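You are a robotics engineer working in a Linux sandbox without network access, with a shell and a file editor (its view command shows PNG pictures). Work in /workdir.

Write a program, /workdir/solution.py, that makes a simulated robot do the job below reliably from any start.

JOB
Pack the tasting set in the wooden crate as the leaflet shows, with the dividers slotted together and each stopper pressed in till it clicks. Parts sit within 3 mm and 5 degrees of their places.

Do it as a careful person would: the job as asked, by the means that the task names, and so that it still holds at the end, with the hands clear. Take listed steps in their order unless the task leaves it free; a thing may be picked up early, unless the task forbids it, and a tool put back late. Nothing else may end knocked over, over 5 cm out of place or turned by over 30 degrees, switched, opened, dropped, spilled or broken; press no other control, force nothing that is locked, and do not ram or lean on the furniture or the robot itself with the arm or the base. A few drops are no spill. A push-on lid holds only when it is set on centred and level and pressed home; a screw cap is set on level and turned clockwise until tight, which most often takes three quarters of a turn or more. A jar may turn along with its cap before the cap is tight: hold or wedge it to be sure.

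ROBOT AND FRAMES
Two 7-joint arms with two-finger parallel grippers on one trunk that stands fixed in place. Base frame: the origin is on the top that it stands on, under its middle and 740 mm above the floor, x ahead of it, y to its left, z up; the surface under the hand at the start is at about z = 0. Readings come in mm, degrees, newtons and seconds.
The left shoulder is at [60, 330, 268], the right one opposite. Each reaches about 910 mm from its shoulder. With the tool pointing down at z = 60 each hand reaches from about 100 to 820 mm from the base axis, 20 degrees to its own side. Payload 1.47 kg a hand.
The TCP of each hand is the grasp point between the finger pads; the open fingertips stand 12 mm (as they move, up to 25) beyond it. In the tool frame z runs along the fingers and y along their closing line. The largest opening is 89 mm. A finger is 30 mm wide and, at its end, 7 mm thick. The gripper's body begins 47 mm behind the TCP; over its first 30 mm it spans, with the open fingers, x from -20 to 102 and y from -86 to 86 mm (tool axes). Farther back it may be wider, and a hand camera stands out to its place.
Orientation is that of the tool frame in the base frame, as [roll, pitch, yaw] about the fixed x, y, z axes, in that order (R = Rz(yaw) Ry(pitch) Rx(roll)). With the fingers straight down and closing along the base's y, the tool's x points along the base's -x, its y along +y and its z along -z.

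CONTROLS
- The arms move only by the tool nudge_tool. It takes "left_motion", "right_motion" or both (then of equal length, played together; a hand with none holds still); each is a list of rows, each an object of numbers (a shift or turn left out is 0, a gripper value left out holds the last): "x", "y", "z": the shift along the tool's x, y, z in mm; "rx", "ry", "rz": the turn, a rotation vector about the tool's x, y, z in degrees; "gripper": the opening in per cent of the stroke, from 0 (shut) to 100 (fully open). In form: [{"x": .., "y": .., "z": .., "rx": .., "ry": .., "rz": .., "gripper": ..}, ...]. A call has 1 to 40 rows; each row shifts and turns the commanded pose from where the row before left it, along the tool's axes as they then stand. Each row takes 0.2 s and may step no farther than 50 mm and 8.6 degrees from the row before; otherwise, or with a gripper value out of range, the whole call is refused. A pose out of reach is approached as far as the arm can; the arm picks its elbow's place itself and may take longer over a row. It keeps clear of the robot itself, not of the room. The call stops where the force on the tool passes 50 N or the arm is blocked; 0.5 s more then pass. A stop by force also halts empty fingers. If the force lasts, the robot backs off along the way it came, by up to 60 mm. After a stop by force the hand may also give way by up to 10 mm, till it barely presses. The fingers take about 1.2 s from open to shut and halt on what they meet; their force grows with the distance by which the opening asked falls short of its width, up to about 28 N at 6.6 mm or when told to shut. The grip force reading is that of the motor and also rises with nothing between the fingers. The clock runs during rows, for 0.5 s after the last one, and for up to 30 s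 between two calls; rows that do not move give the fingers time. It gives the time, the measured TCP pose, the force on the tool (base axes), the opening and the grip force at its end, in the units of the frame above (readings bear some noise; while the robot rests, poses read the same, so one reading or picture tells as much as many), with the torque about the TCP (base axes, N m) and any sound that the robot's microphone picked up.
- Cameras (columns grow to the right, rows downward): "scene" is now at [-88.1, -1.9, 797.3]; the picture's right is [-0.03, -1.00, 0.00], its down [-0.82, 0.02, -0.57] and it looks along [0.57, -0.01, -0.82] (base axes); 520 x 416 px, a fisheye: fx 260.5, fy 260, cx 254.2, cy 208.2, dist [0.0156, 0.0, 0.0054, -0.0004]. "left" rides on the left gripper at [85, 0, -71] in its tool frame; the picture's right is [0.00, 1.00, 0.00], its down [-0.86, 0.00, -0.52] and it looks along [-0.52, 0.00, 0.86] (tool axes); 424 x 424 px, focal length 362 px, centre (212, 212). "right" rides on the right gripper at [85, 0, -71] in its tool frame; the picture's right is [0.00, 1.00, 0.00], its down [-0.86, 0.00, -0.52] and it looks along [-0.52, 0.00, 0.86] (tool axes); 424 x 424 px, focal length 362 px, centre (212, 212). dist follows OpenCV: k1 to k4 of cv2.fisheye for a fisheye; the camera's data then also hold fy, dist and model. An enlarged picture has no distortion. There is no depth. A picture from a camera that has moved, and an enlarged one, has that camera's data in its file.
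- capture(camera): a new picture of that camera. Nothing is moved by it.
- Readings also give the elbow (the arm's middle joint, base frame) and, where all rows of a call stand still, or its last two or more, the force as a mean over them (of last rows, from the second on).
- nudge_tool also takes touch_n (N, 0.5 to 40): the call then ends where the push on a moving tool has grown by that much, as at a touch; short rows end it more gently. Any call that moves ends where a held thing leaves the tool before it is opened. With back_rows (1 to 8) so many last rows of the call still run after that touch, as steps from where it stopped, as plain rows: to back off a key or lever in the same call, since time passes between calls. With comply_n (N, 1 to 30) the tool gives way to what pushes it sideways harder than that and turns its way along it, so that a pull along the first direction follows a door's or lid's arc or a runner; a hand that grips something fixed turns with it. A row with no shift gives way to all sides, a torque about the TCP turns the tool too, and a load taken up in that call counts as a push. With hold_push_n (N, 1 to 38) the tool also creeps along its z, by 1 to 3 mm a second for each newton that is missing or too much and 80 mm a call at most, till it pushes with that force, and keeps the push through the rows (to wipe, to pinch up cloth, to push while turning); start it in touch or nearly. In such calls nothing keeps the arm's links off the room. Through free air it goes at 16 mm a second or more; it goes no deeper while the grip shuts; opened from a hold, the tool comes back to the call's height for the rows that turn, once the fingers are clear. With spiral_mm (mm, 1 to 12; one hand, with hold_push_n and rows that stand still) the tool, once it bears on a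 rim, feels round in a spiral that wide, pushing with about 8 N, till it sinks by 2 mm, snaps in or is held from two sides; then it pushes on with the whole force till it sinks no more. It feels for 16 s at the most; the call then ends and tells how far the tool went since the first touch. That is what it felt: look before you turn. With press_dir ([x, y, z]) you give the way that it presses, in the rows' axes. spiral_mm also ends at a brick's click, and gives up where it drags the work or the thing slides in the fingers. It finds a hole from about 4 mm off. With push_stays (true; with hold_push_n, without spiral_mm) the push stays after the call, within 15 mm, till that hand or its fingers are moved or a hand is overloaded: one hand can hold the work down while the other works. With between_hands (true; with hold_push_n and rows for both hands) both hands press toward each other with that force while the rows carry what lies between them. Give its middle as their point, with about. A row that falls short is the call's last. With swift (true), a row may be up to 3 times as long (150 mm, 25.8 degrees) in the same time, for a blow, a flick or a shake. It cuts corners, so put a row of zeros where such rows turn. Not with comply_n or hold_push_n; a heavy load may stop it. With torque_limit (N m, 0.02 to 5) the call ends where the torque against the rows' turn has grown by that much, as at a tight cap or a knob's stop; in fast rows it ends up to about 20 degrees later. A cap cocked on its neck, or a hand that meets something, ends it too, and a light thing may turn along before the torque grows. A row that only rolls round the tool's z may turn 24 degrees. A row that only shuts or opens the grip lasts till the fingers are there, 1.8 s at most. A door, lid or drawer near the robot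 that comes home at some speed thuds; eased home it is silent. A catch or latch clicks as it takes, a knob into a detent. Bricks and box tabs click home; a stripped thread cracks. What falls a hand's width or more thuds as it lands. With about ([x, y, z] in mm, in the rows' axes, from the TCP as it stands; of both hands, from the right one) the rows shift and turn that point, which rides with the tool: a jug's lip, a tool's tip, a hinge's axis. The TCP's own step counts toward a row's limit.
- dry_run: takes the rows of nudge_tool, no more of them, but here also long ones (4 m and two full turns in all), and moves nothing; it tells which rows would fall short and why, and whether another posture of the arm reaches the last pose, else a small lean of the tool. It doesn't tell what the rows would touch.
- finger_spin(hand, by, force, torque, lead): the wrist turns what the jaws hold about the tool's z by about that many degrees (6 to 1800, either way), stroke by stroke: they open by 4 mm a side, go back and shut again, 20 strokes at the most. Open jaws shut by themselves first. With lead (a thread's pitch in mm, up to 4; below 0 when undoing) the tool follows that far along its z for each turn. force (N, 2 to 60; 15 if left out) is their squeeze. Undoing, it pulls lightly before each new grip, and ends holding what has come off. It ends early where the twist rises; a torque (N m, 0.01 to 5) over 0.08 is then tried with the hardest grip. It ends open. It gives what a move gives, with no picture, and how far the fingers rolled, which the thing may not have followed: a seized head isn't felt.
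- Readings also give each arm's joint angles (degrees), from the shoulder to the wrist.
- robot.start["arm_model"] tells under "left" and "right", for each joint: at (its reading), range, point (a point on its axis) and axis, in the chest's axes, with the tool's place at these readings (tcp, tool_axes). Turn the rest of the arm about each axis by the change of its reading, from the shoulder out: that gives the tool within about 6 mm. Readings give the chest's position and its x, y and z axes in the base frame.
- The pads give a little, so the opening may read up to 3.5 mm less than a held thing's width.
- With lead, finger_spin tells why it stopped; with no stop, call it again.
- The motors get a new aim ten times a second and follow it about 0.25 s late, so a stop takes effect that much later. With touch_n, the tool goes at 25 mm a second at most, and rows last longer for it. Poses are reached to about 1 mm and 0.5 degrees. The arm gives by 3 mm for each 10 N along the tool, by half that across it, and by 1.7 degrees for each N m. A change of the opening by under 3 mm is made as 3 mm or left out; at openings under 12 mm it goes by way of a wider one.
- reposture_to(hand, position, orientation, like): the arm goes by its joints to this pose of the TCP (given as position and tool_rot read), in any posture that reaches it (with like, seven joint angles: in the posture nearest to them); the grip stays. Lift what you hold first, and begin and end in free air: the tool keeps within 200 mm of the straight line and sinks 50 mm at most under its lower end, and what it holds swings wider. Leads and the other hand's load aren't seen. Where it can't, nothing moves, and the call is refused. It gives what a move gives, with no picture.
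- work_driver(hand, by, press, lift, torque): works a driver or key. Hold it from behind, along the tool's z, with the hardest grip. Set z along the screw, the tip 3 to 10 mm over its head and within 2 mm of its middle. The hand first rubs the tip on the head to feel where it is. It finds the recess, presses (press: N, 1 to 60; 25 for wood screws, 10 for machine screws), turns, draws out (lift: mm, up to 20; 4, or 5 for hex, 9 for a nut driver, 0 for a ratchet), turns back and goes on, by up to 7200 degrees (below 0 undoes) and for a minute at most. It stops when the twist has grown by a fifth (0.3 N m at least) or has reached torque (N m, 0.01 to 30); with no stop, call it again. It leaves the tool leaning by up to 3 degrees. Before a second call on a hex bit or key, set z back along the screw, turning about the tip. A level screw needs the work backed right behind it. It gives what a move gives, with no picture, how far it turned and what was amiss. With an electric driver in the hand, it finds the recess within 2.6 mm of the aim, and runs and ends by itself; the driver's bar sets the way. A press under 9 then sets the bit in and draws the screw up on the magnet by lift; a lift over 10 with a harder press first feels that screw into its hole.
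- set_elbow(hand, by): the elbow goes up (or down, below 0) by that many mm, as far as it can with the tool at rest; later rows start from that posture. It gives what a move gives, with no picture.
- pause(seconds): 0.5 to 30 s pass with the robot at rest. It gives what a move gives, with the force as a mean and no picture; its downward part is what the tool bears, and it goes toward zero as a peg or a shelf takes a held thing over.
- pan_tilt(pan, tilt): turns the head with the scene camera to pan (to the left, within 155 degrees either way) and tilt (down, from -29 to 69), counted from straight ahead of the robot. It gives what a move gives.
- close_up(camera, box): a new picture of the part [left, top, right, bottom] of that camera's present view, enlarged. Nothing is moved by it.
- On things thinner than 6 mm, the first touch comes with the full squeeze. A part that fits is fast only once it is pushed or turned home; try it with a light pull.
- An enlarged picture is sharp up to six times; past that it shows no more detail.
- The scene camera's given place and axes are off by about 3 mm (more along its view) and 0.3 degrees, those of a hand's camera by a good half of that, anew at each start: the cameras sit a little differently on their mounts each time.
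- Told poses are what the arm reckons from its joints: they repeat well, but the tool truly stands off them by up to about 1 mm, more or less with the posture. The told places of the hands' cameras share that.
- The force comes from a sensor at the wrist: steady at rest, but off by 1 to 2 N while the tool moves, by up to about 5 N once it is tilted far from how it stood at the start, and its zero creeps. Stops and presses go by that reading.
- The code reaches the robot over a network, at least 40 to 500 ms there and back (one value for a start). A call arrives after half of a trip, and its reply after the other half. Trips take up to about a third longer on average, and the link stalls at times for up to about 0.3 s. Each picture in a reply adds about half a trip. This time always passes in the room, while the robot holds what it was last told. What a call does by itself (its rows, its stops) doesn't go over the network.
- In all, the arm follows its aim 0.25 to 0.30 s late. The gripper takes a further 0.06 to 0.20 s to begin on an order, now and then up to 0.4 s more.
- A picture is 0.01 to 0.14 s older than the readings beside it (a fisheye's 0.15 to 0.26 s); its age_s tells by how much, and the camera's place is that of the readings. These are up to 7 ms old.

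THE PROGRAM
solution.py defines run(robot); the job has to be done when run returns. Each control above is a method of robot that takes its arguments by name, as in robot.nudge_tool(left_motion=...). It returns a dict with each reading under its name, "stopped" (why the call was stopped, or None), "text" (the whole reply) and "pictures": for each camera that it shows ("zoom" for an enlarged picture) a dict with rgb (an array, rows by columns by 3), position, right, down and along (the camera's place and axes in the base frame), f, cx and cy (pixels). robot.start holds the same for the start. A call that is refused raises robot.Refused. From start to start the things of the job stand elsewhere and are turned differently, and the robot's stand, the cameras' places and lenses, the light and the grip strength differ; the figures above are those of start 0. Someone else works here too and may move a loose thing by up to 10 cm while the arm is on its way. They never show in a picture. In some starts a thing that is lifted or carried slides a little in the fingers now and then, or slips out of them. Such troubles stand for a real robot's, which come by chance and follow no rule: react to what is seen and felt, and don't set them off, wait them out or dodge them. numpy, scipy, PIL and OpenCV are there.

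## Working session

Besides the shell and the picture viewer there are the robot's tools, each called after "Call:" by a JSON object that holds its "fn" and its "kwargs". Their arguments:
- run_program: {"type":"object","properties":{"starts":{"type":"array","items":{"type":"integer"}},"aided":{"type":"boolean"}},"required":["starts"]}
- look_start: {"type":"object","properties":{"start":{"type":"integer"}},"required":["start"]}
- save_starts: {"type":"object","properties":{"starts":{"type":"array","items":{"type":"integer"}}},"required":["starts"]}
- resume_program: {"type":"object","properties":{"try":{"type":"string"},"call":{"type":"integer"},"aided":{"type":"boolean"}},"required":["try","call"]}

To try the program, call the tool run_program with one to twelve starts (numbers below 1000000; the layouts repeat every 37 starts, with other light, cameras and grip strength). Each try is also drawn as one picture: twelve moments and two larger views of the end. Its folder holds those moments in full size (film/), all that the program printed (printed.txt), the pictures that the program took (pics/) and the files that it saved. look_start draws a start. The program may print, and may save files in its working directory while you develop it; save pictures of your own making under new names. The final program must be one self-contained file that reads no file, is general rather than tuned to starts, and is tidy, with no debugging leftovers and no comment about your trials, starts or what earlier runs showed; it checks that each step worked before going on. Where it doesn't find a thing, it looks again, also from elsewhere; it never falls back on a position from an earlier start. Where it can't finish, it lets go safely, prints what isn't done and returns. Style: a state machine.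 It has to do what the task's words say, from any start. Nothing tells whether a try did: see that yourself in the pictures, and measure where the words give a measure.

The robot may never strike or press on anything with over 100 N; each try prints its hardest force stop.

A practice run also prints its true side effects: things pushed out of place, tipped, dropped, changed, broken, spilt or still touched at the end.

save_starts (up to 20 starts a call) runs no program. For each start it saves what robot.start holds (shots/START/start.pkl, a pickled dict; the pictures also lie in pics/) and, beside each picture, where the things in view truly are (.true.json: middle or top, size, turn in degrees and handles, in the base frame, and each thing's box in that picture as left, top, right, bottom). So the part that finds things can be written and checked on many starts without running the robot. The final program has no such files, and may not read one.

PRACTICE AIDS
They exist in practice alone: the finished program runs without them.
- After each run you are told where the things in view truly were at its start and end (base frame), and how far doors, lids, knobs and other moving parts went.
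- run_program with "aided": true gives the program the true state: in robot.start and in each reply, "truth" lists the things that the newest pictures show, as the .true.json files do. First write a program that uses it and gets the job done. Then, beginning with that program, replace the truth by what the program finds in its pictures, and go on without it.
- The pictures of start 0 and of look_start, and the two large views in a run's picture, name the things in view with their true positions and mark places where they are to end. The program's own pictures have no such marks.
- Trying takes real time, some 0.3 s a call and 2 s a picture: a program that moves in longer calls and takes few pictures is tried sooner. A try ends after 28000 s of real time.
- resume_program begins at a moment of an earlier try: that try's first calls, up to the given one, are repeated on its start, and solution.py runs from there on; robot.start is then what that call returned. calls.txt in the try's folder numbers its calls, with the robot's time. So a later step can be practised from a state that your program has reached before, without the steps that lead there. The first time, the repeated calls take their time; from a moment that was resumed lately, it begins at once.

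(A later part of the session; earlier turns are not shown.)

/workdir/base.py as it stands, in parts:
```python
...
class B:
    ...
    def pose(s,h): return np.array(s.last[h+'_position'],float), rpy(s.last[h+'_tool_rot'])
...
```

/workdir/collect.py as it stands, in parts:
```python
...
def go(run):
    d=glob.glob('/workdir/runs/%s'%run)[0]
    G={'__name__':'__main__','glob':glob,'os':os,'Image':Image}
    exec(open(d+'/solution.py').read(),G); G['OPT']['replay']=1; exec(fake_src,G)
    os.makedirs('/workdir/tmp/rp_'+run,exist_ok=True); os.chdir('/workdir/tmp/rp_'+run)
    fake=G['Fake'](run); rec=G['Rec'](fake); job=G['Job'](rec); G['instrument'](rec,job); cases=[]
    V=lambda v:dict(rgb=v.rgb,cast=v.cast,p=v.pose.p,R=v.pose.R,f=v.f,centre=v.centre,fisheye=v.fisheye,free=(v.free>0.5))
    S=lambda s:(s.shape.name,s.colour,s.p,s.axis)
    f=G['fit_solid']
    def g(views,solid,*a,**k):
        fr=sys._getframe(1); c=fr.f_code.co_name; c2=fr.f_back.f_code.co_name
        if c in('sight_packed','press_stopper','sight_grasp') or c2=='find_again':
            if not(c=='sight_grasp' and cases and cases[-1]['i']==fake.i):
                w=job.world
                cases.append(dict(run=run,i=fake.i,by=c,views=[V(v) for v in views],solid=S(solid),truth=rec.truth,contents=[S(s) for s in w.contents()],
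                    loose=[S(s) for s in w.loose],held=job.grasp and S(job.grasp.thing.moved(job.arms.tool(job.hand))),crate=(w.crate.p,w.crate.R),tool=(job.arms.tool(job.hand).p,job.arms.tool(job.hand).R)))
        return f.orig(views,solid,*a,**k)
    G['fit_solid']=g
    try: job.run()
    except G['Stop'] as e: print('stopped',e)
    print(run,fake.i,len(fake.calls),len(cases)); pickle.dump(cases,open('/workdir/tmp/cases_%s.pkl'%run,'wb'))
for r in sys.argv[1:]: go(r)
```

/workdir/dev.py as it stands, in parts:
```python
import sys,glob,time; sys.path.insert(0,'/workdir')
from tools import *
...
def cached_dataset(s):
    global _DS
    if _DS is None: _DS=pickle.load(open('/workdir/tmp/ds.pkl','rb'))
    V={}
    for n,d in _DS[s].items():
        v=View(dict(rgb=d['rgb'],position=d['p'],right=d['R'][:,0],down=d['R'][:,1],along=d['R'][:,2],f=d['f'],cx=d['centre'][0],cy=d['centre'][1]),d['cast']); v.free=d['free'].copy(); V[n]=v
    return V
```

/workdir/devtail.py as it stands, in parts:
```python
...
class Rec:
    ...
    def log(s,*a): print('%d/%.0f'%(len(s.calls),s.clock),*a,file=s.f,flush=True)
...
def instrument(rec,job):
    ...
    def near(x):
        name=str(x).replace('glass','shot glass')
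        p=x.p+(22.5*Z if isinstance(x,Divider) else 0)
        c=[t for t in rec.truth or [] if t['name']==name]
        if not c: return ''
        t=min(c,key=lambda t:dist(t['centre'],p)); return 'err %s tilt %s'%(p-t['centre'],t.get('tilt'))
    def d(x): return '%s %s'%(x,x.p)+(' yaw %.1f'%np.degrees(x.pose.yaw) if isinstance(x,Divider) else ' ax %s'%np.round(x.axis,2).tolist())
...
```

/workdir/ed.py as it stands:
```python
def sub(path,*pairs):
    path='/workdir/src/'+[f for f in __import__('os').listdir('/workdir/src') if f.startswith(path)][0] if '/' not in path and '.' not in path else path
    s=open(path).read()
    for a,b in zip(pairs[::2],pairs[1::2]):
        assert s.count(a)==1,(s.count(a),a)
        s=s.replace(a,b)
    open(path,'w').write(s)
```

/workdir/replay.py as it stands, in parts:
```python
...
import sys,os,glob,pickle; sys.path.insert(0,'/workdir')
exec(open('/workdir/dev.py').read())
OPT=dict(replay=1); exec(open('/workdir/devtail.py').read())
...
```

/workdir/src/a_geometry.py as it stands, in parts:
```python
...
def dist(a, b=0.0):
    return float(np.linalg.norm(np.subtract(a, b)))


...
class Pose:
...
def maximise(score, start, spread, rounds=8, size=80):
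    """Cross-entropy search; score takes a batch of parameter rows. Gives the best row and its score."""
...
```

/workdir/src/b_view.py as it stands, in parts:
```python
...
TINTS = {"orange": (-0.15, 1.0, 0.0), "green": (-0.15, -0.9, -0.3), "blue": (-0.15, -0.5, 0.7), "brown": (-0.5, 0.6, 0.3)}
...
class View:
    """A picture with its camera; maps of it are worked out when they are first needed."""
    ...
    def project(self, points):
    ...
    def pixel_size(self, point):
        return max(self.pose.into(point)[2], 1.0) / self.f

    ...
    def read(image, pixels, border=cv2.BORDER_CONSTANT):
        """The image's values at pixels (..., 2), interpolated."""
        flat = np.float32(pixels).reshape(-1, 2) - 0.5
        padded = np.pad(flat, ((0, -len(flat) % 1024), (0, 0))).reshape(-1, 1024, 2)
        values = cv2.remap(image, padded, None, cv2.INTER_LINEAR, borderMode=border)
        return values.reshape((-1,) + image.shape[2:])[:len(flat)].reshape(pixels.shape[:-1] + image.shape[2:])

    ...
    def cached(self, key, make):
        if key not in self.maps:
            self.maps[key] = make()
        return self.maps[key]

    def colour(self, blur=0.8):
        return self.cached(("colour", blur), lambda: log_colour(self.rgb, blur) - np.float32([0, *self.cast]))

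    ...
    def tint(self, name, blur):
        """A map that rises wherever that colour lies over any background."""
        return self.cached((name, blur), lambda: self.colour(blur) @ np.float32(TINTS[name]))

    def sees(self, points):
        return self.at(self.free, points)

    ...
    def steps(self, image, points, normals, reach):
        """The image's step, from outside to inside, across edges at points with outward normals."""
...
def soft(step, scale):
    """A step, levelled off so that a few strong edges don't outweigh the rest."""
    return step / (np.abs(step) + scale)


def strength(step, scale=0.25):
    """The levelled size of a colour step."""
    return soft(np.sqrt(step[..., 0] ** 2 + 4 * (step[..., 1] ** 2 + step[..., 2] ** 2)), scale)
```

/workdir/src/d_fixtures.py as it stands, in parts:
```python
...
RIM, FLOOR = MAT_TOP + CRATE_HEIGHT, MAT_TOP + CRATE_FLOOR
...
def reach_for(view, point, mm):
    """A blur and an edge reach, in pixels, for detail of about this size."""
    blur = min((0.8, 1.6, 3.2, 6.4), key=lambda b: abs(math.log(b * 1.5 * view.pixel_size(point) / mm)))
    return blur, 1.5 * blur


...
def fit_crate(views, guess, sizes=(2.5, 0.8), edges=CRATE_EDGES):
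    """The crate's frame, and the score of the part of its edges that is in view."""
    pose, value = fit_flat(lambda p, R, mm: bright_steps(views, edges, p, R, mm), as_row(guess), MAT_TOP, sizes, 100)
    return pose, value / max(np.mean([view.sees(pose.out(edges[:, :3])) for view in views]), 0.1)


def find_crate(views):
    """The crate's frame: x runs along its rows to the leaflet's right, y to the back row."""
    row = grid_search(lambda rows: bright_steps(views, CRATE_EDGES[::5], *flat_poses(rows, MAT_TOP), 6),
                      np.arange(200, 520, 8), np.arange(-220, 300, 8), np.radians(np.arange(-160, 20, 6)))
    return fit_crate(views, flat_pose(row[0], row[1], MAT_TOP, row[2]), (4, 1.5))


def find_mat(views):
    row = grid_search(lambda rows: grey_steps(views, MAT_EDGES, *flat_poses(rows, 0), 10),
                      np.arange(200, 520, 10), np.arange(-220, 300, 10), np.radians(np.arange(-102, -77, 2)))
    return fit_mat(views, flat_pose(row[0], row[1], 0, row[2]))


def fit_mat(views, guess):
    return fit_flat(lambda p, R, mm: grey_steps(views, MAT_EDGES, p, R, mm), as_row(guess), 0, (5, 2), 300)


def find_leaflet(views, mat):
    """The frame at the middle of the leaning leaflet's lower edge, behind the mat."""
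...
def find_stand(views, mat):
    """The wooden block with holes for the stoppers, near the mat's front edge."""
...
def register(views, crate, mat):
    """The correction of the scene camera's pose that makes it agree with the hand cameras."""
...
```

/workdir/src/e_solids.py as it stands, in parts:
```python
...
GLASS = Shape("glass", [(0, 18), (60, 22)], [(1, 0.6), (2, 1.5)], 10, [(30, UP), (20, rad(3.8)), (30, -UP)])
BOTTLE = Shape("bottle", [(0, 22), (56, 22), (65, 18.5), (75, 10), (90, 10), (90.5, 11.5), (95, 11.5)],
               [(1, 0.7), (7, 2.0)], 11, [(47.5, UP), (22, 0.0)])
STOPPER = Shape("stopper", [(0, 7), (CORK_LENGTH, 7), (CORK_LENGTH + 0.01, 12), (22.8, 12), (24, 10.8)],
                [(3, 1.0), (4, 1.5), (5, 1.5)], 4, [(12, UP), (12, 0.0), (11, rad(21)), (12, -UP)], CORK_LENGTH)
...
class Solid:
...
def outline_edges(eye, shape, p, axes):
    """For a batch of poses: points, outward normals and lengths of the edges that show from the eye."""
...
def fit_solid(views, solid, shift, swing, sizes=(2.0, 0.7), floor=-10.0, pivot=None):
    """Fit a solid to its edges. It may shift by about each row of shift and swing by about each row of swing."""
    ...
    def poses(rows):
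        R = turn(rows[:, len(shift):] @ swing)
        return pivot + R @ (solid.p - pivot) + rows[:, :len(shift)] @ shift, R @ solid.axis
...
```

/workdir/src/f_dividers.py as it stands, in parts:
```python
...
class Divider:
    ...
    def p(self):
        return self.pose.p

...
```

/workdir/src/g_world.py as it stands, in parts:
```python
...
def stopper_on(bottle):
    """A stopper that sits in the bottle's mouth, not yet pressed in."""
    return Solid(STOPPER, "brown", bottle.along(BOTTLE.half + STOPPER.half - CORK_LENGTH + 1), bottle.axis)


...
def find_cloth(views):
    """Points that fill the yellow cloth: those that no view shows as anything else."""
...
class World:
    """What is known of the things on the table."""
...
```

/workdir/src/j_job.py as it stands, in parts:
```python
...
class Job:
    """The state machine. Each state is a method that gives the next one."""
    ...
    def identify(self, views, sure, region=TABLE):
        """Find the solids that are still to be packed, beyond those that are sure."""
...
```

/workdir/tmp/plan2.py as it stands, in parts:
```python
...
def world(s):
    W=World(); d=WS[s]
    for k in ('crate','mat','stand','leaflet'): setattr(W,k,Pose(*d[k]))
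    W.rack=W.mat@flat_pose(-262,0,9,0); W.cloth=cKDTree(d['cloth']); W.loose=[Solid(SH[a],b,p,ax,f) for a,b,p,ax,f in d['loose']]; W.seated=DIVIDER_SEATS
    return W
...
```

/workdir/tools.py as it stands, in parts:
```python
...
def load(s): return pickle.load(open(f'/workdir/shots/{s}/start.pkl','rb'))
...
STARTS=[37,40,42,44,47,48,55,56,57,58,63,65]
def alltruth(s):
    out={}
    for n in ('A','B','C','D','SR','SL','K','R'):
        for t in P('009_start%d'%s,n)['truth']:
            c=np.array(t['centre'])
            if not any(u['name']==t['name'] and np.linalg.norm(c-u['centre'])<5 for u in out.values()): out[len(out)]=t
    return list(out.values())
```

```bash
cd /workdir; cat > cases.py <<'EOF'
import sys,glob,pickle; sys.path.insert(0,'/workdir')
exec(open('/workdir/dev.py').read())
def mkview(d):
    v=View(dict(rgb=d['rgb'],position=d['p'],right=d['R'][:,0],down=d['R'][:,1],along=d['R'][:,2],f=d['f'],cx=d['centre'][0],cy=d['centre'][1]),d['cast']); v.free=d['free'].astype(np.float32); v.fisheye=d['fisheye']; return v
def mksolid(s): return s and Solid({'glass':GLASS,'bottle':BOTTLE,'stopper':STOPPER}[s[0]],s[1],s[2],s[3])
def cases(pat='*'):
    for f in sorted(glob.glob('/workdir/tmp/cases_%s.pkl'%pat)):
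        for c in pickle.load(open(f,'rb')): yield c
def true_xy(c,s,r=9):
    T=[t for t in c['truth'] or [] if (('bottle' in t['name']) if s.shape is STOPPER else t['name']==str(s).replace('glass','shot glass'))]
    T=[t for t in T if dist(t['centre'][:2],s.p[:2])<r]
    return np.array(T[0]['centre'][:2]) if T else None
def overlay(view,solid,im,col,s):
    pts,n,l=outline_edges(view.pose.p,solid.shape,solid.p[None],solid.axis[None])
    for q,w in zip(view.project(pts[0]),l[0]):
        if w>0.2: cv2.circle(im,tuple(np.int32(q*s*4)),5,col,-1,cv2.LINE_AA,2)
EOF
cat > tmp/t1.py <<'EOF'
exec(open('/workdir/cases.py').read())
def make(w,sc):
    def edge_score(views, solid, p, axes, mm, floor):
        total = weight = 1e-6
        for view in views:
            points, normals, lengths = outline_edges(view.pose.p, solid.shape, p, axes)
            blur, reach = reach_for(view, solid.p, mm)
            lengths = lengths * (points[..., 2] > floor) / max(view.pixel_size(solid.p), 0.3)
            step=view.steps(view.colour(blur), points, normals, reach)
            total = total + (lengths * ((1-w)*soft(step@np.float32(TINTS[solid.colour]), 0.15)+w*strength(step,sc))).sum(1)
            weight = weight + lengths[0] @ (0.2 + 0.8 * view.sees(points[0]))
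        return total / weight
    return edge_score
C=[]
for c in cases():
    s=mksolid(c['solid'])
    if c['by'] in('sight_grasp',) or (s.shape is STOPPER and c['by']=='track') or s.axis[2]<.99: continue
    cont=[mksolid(x) for x in c['contents']]
    kind=c['by'][:5]+' '+str(s)
    if s.shape is BOTTLE and any(x.shape is STOPPER and dist(x.p[:2],s.p[:2])<3 for x in cont): s=stopper_on(s); s.p=s.p-0.8*Z; kind='corked'
    t=true_xy(c,s)
    if t is None: continue
    C.append((c,kind,s,t,[mkview(v) for v in c['views']]))
print(len(C))
for w,sc in((0,.25),(.3,.25),(.5,.25),(.7,.25),(1,.25)):
    edge_score=make(w,sc); R={}
    for c,kind,s,t,V in C:
        r,q=fit_solid(V,s,3*np.eye(3)[:2],[],(3.0,1.5,0.7),RIM if c['by']!='track' else -10)
        R.setdefault(kind,[]).append((dist(r.p[:2],t),q))
    print('w',w)
    for k in sorted(R):
        a=np.array(R[k]); print('  %-22s n%2d err mean %.2f max %.2f q min %.2f med %.2f'%(k,len(a),a[:,0].mean(),a[:,0].max(),a[:,1].min(),np.median(a[:,1])))
EOF
python3 tmp/t1.py
```

```text
67
w 0
  corked                 n 7 err mean 0.77 max 1.11 q min 0.29 med 0.47
  press stopper          n 6 err mean 2.46 max 5.86 q min 0.18 med 0.34
  sight blue bottle      n13 err mean 9.42 max 21.09 q min 0.18 med 0.66
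  sight blue glass       n 3 err mean 0.44 max 0.71 q min 0.72 med 0.73
  sight green bottle     n 9 err mean 1.69 max 3.22 q min 0.50 med 0.63
  sight green glass      n 3 err mean 0.75 max 0.96 q min 0.64 med 0.64
  sight orange bottle    n 4 err mean 1.04 max 1.73 q min 0.43 med 0.51
  sight orange glass     n 1 err mean 1.08 max 1.08 q min 0.42 med 0.42
  track blue bottle      n 4 err mean 0.63 max 0.90 q min 0.43 med 0.49
  track blue glass       n 5 err mean 0.55 max 0.95 q min 0.56 med 0.58
  track green bottle     n 4 err mean 0.84 max 1.37 q min 0.47 med 0.49
  track green glass      n 4 err mean 0.74 max 1.23 q min 0.34 med 0.62
  track orange bottle    n 3 err mean 0.93 max 2.07 q min 0.45 med 0.46
  track orange glass     n 1 err mean 0.29 max 0.29 q min 0.61 med 0.61
w 0.3
  corked                 n 7 err mean 0.69 max 1.11 q min 0.35 med 0.53
  press stopper          n 6 err mean 1.63 max 2.50 q min 0.35 med 0.44
  sight blue bottle      n13 err mean 9.53 max 20.57 q min 0.21 med 0.70
  sight blue glass       n 3 err mean 0.45 max 0.74 q min 0.75 med 0.76
  sight green bottle     n 9 err mean 1.52 max 3.26 q min 0.56 med 0.68
  sight green glass      n 3 err mean 0.66 max 0.86 q min 0.68 med 0.68
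  sight orange bottle    n 4 err mean 0.98 max 1.73 q min 0.49 med 0.58
  sight orange glass     n 1 err mean 1.02 max 1.02 q min 0.50 med 0.50
  track blue bottle      n 4 err mean 0.44 max 0.53 q min 0.50 med 0.52
  track blue glass       n 5 err mean 0.48 max 0.83 q min 0.59 med 0.61
  track green bottle     n 4 err mean 0.67 max 1.19 q min 0.53 med 0.54
  track green glass      n 4 err mean 0.74 max 1.31 q min 0.38 med 0.65
  track orange bottle    n 3 err mean 0.40 max 0.58 q min 0.49 med 0.52
  track orange glass     n 1 err mean 0.26 max 0.26 q min 0.65 med 0.65
w 0.5
  corked                 n 7 err mean 0.69 max 1.05 q min 0.43 med 0.57
  press stopper          n 6 err mean 1.43 max 2.42 q min 0.46 med 0.50
  sight blue bottle      n13 err mean 9.59 max 20.94 q min 0.27 med 0.73
  sight blue glass       n 3 err mean 0.48 max 0.74 q min 0.76 med 0.77
  sight green bottle     n 9 err mean 1.52 max 3.25 q min 0.59 med 0.71
  sight green glass      n 3 err mean 0.62 max 0.83 q min 0.71 med 0.71
  sight orange bottle    n 4 err mean 0.99 max 1.71 q min 0.53 med 0.63
  sight orange glass     n 1 err mean 0.90 max 0.90 q min 0.55 med 0.55
  track blue bottle      n 4 err mean 0.40 max 0.50 q min 0.54 med 0.54
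  track blue glass       n 5 err mean 0.41 max 0.74 q min 0.61 med 0.64
  track green bottle     n 4 err mean 0.61 max 1.10 q min 0.57 med 0.58
  track green glass      n 4 err mean 0.74 max 1.33 q min 0.41 med 0.67
  track orange bottle    n 3 err mean 0.45 max 0.66 q min 0.52 med 0.54
  track orange glass     n 1 err mean 0.26 max 0.26 q min 0.68 med 0.68
w 0.7
  corked                 n 7 err mean 0.65 max 1.02 q min 0.51 med 0.61
  press stopper          n 6 err mean 1.17 max 1.83 q min 0.56 med 0.59
  sight blue bottle      n13 err mean 4.29 max 10.89 q min 0.26 med 0.75
  sight blue glass       n 3 err mean 0.48 max 0.71 q min 0.78 med 0.78
  sight green bottle     n 9 err mean 0.75 max 1.20 q min 0.68 med 0.74
  sight green glass      n 3 err mean 0.61 max 0.81 q min 0.74 med 0.75
  sight orange bottle    n 4 err mean 1.00 max 1.72 q min 0.57 med 0.68
  sight orange glass     n 1 err mean 0.86 max 0.86 q min 0.62 med 0.62
  track blue bottle      n 4 err mean 0.39 max 0.47 q min 0.56 med 0.57
  track blue glass       n 5 err mean 0.39 max 0.70 q min 0.63 med 0.66
  track green bottle     n 4 err mean 0.59 max 0.88 q min 0.59 med 0.62
  track green glass      n 4 err mean 0.72 max 1.33 q min 0.44 med 0.69
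  track orange bottle    n 3 err mean 0.42 max 0.67 q min 0.54 med 0.57
  track orange glass     n 1 err mean 0.23 max 0.23 q min 0.70 med 0.70
w 1
  corked                 n 7 err mean 0.59 max 0.89 q min 0.65 med 0.68
  press stopper          n 6 err mean 0.93 max 1.76 q min 0.70 med 0.75
  sight blue bottle      n13 err mean 4.10 max 8.28 q min 0.50 med 0.79
  sight blue glass       n 3 err mean 0.48 max 0.69 q min 0.81 med 0.81
  sight green bottle     n 9 err mean 0.68 max 1.21 q min 0.79 med 0.80
  sight green glass      n 3 err mean 0.60 max 0.77 q min 0.79 med 0.79
  sight orange bottle    n 4 err mean 1.12 max 1.77 q min 0.67 med 0.76
  sight orange glass     n 1 err mean 0.46 max 0.46 q min 0.74 med 0.74
  track blue bottle      n 4 err mean 0.39 max 0.46 q min 0.59 med 0.62
  track blue glass       n 5 err mean 0.30 max 0.49 q min 0.66 med 0.69
  track green bottle     n 4 err mean 0.58 max 0.73 q min 0.63 med 0.68
  track green glass      n 4 err mean 0.68 max 1.26 q min 0.49 med 0.72
  track orange bottle    n 3 err mean 0.42 max 0.70 q min 0.57 med 0.61
  track orange glass     n 1 err mean 0.17 max 0.17 q min 0.74 med 0.74
```

```bash
cd /workdir; cat tmp/sol.py; ls tmp/*.py
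```

```text
exec(open('/workdir/dev.py').read())
ims=[]
for s in map(int,sys.argv[1:]) if len(sys.argv)>1 else STARTS:
    V=cached_dataset(s); T=alltruth(s); t0=time.time()
    S=[V['SL'],V['SR']]; H=[V[n] for n in 'ABCD']
    crate,q=find_crate(S); mat,qm=find_mat(S); C,qc=fit_crate([V['C']],crate,(5,2.5,.8)); mat,_=fit_mat(H,mat); mount=register(S,C,mat)
    for v in S: v.pose=v.pose@mount
    def ground(p,all=False):
        q=np.abs(mat.into(np.c_[p[:,:2],np.zeros(len(p))])[:,:2]); z=9.0*(q<MAT_HALF).all(1)
        return np.c_[z,z*0,z*0+9,z*0+12] if all else z
    leaf,_=find_leaflet(S+[V['A'],V['C']],mat)
    for v in V.values(): v.hide(leaf.out([(x,0,0)+t*LEAFLET_UP for x in (-200,200) for t in (15,300)]))
    t1=time.time()
    F=Finder(H+S,ground,((-60,-600),(690,300))); found=[]; log=[]
    for col in COLOURS[::-1]:
        need=[BOTTLE,GLASS,GLASS,GLASS]
        while need:
            b=F.next(list(dict.fromkeys(need)),col)
            if b is None: log.append('MISSING %s'%col); break
            found.append(b[1]); need.remove(b[1].shape); F.explain(b[1]); b[1].q=b[2:]
    t2=time.time()
    for k in range(3):
        b=F.next([STOPPER],'brown')
        if b is None: log.append('MISSING stopper'); break
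        found.append(b[1]); F.explain(b[1]); log.append('st %s t%.0f q%.2f a%.0f'%(b[1].p,np.degrees(b[1].tilt),b[2],b[3]))
    errs=[]
    for t in T:
        if 'bottle' in t['name'] or 'glass' in t['name']:
            c=[f for f in found if f.colour in t['name'] and f.shape.name in t['name']]
            if not c: continue
            f=min(c,key=lambda f:dist(f.p,t['centre'])); e=f.p-t['centre']; et=np.degrees(f.tilt)-t['tilt']; errs.append(dist(e))
            if dist(e)>3 or abs(et)>4: log.append('%s %s e=%s tilt %d/%.0f q%.2f a%.0f'%(f,t['centre'],e,t['tilt'],np.degrees(f.tilt),*f.q))
    print(s,'err med %.1f'%np.median(errs),'minq %.2f mina %.0f'%tuple(np.min([f.q for f in found if f.shape is not STOPPER],0)),'t %.1f %.1f %.1f'%(t1-t0,t2-t1,time.time()-t2),' | '.join(log))
    if len(sys.argv)>1:
      for n in ('A','B','D'):
        v=V[n]; pts=[]
        for f in found:
            p,_,w=outline_edges(v.pose.p,f.shape,f.p[None],f.axis[None]); pts.append(p[w>0.2])
        ims.append(cv2.resize(draw(v,np.vstack(pts),(255,255,255)),(640,640),interpolation=cv2.INTER_AREA))
if ims: montage(ims,3,'tmp/m.png')
tmp/col.py
tmp/collect.py
tmp/e1.py
tmp/e_dbg.py
tmp/fing.py
tmp/fix.py
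tmp/hue.py
tmp/masks.py
tmp/o1.py
tmp/o2.py
tmp/p1.py
tmp/plan.py
tmp/plan2.py
tmp/probe.py
tmp/probe2.py
tmp/q.py
tmp/q2.py
tmp/size.py
tmp/sol.py
tmp/sol2.py
tmp/t.py
tmp/t1.py
```

```bash
cd /workdir; cat > tmp/e2.py <<'EOF'
import sys; sys.path.insert(0,'/workdir')
from ed import sub
sub('e','''def edge_score(views, solid, p, axes, mm, floor):
    """How well outlines at these poses lie, above the floor, on edges of the solid's colour; close views count most."""
''','''def edge_score(views, solid, p, axes, mm, floor, plain):
    """How well outlines at these poses lie on edges, above the floor; close views count most.

    Edges of the solid's colour tell what it is. Plain edges of any colour, which make up that part of the score, tell
    more exactly where it is: glass is clear at its edges, and it glints.
    """
''','''        total = total + (lengths * soft(view.steps(view.tint(solid.colour, blur), points, normals, reach), 0.15)).sum(1)
''','''        step = view.steps(view.colour(blur), points, normals, reach)
        total = total + (lengths * (plain * strength(step) + (1 - plain) * soft(step @ TINTS[solid.colour], 0.15))).sum(1)
''','''    row, value = np.zeros(len(shift) + len(swing)), 0.0
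    for k, mm in enumerate(sizes if views else ()):
        row, value = maximise(lambda rows: edge_score(views, solid, *poses(rows), mm, floor) - 0.004 * (rows ** 2).sum(1),
                              row, np.full(len(row), 0.4 ** k), 4 + len(row) // 2, 20 + 8 * len(row))
    p, axis = poses(row[None])
    return replace(solid, p=p[0], axis=axis[0]), value
''','''    if not views:
        return solid, 0.0
    row = np.zeros(len(shift) + len(swing))
    for k, mm in enumerate(sizes):
        def score(rows):
            return edge_score(views, solid, *poses(rows), mm, floor, PLAIN[mm < 1.6]) - 0.004 * (rows ** 2).sum(1)
        row, _ = maximise(score, row, np.full(len(row), 0.4 ** k), 4 + len(row) // 2, 20 + 8 * len(row))
    p, axis = poses(row[None])
    return replace(solid, p=p[0], axis=axis[0]), float(edge_score(views, solid, p, axis, sizes[-1], floor, PLAIN[2])[0])
''','''UP = math.pi / 2
''','''UP = math.pi / 2
PLAIN = [0.5, 0.85, 0.4]
''')
sub('b','''    def tint(self, name, blur):
        """A map that rises wherever that colour lies over any background."""
        return self.cached((name, blur), lambda: self.colour(blur) @ np.float32(TINTS[name]))

''','','''TINTS = {"orange"''','''# How brightness and hue change wherever such a colour lies over any background.
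TINTS = {"orange"''')
EOF
python3 tmp/e2.py; cat > tmp/sol.py <<'EOF'
exec(open('/workdir/dev.py').read())
import os
for a in sys.argv[1:]:
    if '=' in a: exec(a)
class J: pass
def setup(s):
    V=cached_dataset(s); S=[V['SL'],V['SR']]; H=[V[n] for n in 'ABCD']; w=World()
    f='/workdir/tmp/fix_%d.pkl'%s
    if not os.path.exists(f):
        crate,q=find_crate(S); mat,qm=find_mat(S); C,qc=fit_crate([V['C']],crate,(5,2.5,.8)); mat,_=fit_mat(H,mat); cor=register(S,C,mat)
        for v in S: v.pose=cor@v.pose
        leaf,_=find_leaflet(S+H,mat); stand=find_stand(S+H,mat)[0]; cloth=find_cloth(S+H)
        pickle.dump(([(x.p,x.R) for x in (C,mat,leaf,stand,S[0].pose,S[1].pose)],cloth),open(f,'wb'))
    P_,cloth=pickle.load(open(f,'rb')); w.crate,w.mat,w.leaflet,w.stand,S[0].pose,S[1].pose=[Pose(*x) for x in P_]; w.cloth=cKDTree(cloth) if len(cloth) else None
    j=J(); j.world=w; return j,H+S
if __name__=='__main__':
  Q=[];E=[]
  for s in [int(a) for a in sys.argv[1:] if '=' not in a] or STARTS:
    j,V=setup(s); T=alltruth(s); t0=time.time(); Job.identify(j,V,[]); found=j.world.loose; log=[]
    for t in T:
        if 'bottle' in t['name'] or 'glass' in t['name']:
            c=[f for f in found if f.colour in t['name'] and f.shape.name in t['name']]
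            if not c: log.append('MISSING '+t['name']); continue
            f=min(c,key=lambda f:dist(f.p,t['centre'])); e=f.p-t['centre']; et=np.degrees(f.tilt)-t['tilt']
            if dist(e)>3 or abs(et)>4: log.append('%s %s e=%s tilt %d/%.0f q%.2f'%(f,t['centre'],e,t['tilt'],np.degrees(f.tilt),f.fit))
            else: Q.append(f.fit); E.append(dist(e))
    print(s,'%.0fs'%(time.time()-t0),' | '.join(log),'ST',[(*f.p.round().astype(int).tolist(),round(np.degrees(f.tilt)),round(f.fit,2)) for f in found if f.shape is STOPPER])
  print('q pct',np.percentile(Q,[0,2,5,10,50]).round(2).tolist(),'err',np.percentile(E,[50,90,100]).round(2).tolist(),len(Q))
EOF
python3 tmp/sol.py > tmp/s1.txt 2>&1 ; cat tmp/s1.txt;  python3 tmp/sol.py 'PLAIN=[0,0,0]'
```

```text
37 8s green glass [77.0, -59.0, 30.0] e=[ 3.4 -0.8  0. ] tilt 0/0 q0.57 ST [(140, 56, 12, 0, 0.46), (198, 33, 21, 0, 0.45), (97, 8, 13, 66, 0.54)]
40 7s  ST [(242, -88, 21, 0, 0.51), (187, -102, 12, 90, 0.62), (162, -52, 12, 180, 0.6)]
42 7s  ST [(157, 30, 12, 0, 0.55), (221, 37, 21, 69, 0.66), (227, 188, 35, 67, 0.57)]
44 7s  ST [(213, 15, 21, 0, 0.51), (173, 38, 12, 0, 0.53), (227, 187, 36, 77, 0.46)]
47 8s blue bottle [327.0, -394.0, 27.0] e=[-0.2 -2.5 -1.9] tilt 84/85 q0.64 ST [(138, -9, 12, 0, 0.47), (196, -48, 21, 0, 0.55), (178, 24, 24, 0, 0.63)]
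48 7s  ST [(226, 31, 24, 0, 0.56), (190, -108, 12, 0, 0.48), (225, 90, 30, 67, 0.5)]
55 8s  ST [(164, -103, 12, 0, 0.61), (235, -65, 21, 0, 0.48), (228, -25, 24, 0, 0.55)]
56 7s  ST [(190, -75, 12, 0, 0.52), (238, -55, 21, 0, 0.52), (227, 91, 30, 66, 0.62)]
57 8s  ST [(139, 54, 12, 0, 0.58), (222, 30, 21, 0, 0.38), (136, 6, 12, 0, 0.57)]
58 7s green glass [212.0, -340.0, 39.0] e=[0.3 3.1 0. ] tilt 0/0 q0.53 ST [(84, -103, 16, 54, 0.51), (187, -115, 21, 67, 0.53), (175, 41, 30, 63, 0.58)]
63 7s blue glass [182.0, -194.0, 34.0] e=[-4.6  0.7 -4. ] tilt 16/0 q0.61 ST [(139, -44, 12, 0, 0.59), (182, -45, 12, 0, 0.48), (220, -107, 21, 0, 0.6)]
65 8s blue glass [445.0, -320.0, 19.0] e=[-1.   1.9  1.3] tilt 87/82 q0.67 ST [(185, 11, 12, 0, 0.43), (132, 60, 12, 72, 0.64), (169, 55, 12, 180, 0.53)]
q pct [0.44, 0.47, 0.48, 0.51, 0.57] err [1.43, 2.25, 2.91] 115
37 8s  ST [(141, 56, 12, 0, 0.39), (198, 33, 21, 0, 0.36), (97, 7, 13, 64, 0.53)]
40 8s  ST [(242, -88, 21, 0, 0.45), (187, -102, 12, 89, 0.59), (163, -52, 12, 180, 0.56)]
42 7s  ST [(157, 30, 12, 0, 0.54), (222, 37, 21, 68, 0.64), (229, 188, 36, 76, 0.54)]
44 7s  ST [(213, 15, 21, 0, 0.47), (173, 38, 12, 0, 0.51), (229, 185, 24, 28, 0.46)]
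47 8s blue bottle [327.0, -394.0, 27.0] e=[-0.3 -2.7 -1.6] tilt 84/86 q0.61 ST [(140, -9, 12, 0, 0.44), (196, -48, 21, 0, 0.5), (178, 24, 24, 0, 0.62)]
48 7s blue bottle [374.0, -443.0, 25.0] e=[165.  168.8  -4.8] tilt 86/89 q0.31 | blue glass [556.0, -272.0, 20.0] e=[-199.7   66.9   19. ] tilt 86/0 q0.50 | orange bottle [298.0, -447.0, 26.0] e=[0.4 1.9 1.4] tilt 86/82 q0.44 ST [(222, 36, 26, 60, 0.5), (191, -108, 12, 0, 0.43), (223, 91, 27, 65, 0.5)]
55 9s orange bottle [186.0, -436.0, 22.0] e=[-0.6  0.2 -4. ] tilt 90/87 q0.53 | orange glass [444.0, -142.0, 39.0] e=[ 2.2 -1.5 -3.1] tilt 0/4 q0.47 ST [(164, -103, 12, 0, 0.6), (236, -65, 21, 0, 0.39), (227, -25, 24, 0, 0.5)]
56 8s  ST [(190, -75, 12, 0, 0.49), (239, -51, 23, 50, 0.44), (227, 91, 30, 64, 0.61)]
57 9s  ST [(138, 59, 15, 54, 0.55), (221, 30, 20, 15, 0.36), (136, 6, 12, 0, 0.56)]
58 8s orange bottle [214.0, -477.0, 22.0] e=[ 1.9  2.5 -0.2] tilt 90/89 q0.53 ST [(84, -104, 16, 50, 0.51), (187, -115, 19, 67, 0.5), (175, 41, 30, 60, 0.57)]
63 7s blue glass [182.0, -194.0, 34.0] e=[-4.6  0.6 -4. ] tilt 16/0 q0.58 ST [(139, -44, 12, 0, 0.58), (181, -45, 12, 0, 0.42), (220, -107, 21, 0, 0.57)]
65 8s  ST [(186, 11, 16, 5, 0.45), (132, 60, 12, 71, 0.63), (169, 55, 12, 180, 0.47)]
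q pct [0.37, 0.4, 0.42, 0.44, 0.53] err [1.43, 2.42, 2.98] 112
```

```bash
cd /workdir; cat > tmp/rp.py <<'EOF'
import pickle,glob,sys,numpy as np
for d in sorted(glob.glob('/workdir/runs/02[1-9]*')):
    first,calls=pickle.load(open(d+'/calls.pkl','rb')); last=first; seen=set()
    for i,(n,k,r) in enumerate(calls):
        if n=='reposture_to':
            h=k['hand']; q0=np.round(last[h+'_joint angles']).astype(int); q1=np.round(k['like']).astype(int)
            if abs(q1[4])>125 or abs(q0[4])>125 or isinstance(r,str):
                key=(tuple(np.round(q0,-1)),tuple(np.round(q1,-1)),isinstance(r,str))
                if key not in seen: print(d[-10:],i,h,np.round(last[h+'_position']).astype(int),q0,'->',np.round(k['position']).astype(int),q1,'REFUSED' if isinstance(r,str) else np.round(r[h+'_joint angles']).astype(int))
                seen.add(key)
        if isinstance(r,dict) and 'left_joint angles' in r: last=r
EOF
python3 tmp/rp.py
```

```text
021_start0 235 left [274 388 290] [ -8 -53  -5 148  -4  85  79] -> [275 388 290] [ 50 -33 -41 129 159 -78 -72] [ 51 -33 -41 128 158 -79 -71]
021_start0 317 left [315 188 290] [ 115  -25  -64  115  157  -77 -122] -> [315 187 290] [ 29 -37   0 139   0  78  29] [ 28 -37   1 139   1  78  29]
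021_start1 278 left [285 289 290] [ -3 -52   9 147   7  85  92] -> [286 289 290] [ 77 -32 -43 127 159 -78 -47] [ 76 -31 -42 127 159 -78 -48]
021_start1 368 left [369  87 291] [ 163  -40  -89   94  140  -87 -105] -> [369  88 290] [ 38 -17   0 124   0  73  38] [ 38 -17   0 124   0  73  38]
022_start0 223 left [275 388 290] [ -6 -53  -6 147  -5  86  81] -> [275 388 290] [ 50 -33 -41 129 159 -78 -72] [ 50 -33 -41 129 159 -78 -71]
022_start0 302 left [315 186 290] [ 115  -25  -64  115  157  -77 -122] -> [316 187 290] [ 29 -37   0 139   0  78  29] [ 28 -37   2 139   1  78  29]
023_start0 197 left [234 389 290] [ -1 -63 -10 150  -9  92  84] -> [235 389 290] [ 42 -39 -33 135 160 -80 -71] REFUSED
023_start0 284 left [235 388 290] [ -3 -62  -8 150  -8  92 -97] -> [235 389 290] [ 42 -39 -33 135 160 -80 109] REFUSED
023_start0 440 left [235 388 290] [  -6  -62   -7  150   -6   92 -100] -> [235 389 290] [ 42 -39 -33 135 160 -80 109] REFUSED
023_start0 655 left [234 389 290] [ -4 -63  -8 151  -7  92 -98] -> [235 389 290] [ 42 -39 -33 135 160 -80 109] [ 38 -38 -31 135 161 -79 106]
023_start0 741 left [315 128 290] [138 -27 -76 109 153 -79  69] -> [315 129 290] [  38  -30    0  135    0   75 -142] [  39  -30   -1  135    0   75 -142]
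023_start2 208 left [235 290 290] [  2 -63   6 151   5  92 -85] -> [235 290 290] [ 73 -40 -32 135 160 -81 141] [ 68 -38 -30 135 162 -79 137]
023_start2 255 left [314  86 290] [155 -31 -84 104 148 -81  78] -> [314  87 290] [  44  -25    0  131    0   74 -136] [  44  -25    0  131    0   74 -136]
023_start4 397 right [ 147 -448  290] [ -98  -56  -10  154   26  109 -126] -> [ 147 -449  290] [  0 -75 -48 142 169 -75 125] REFUSED
023_start4 441 right [ 147 -448  290] [ -96  -56  -11  154   26  109 -125] -> [ 147 -448  290] [  0 -75 -48 142 169 -75 125] REFUSED
023_start4 483 right [ 146 -448  290] [-94 -57 -14 155  25 108  57] -> [ 147 -448  290] [  0 -75 -48 142 169 -75 -55] REFUSED
023_start4 525 right [ 147 -448  290] [-97 -56 -11 155  26 109  55] -> [ 147 -448  290] [  0 -75 -48 142 169 -75 -55] REFUSED
023_start4 621 right [ 147 -448  290] [ -95  -56  -12  155   26  108 -124] -> [ 147 -448  290] [  0 -75 -48 142 169 -75 125] REFUSED
```

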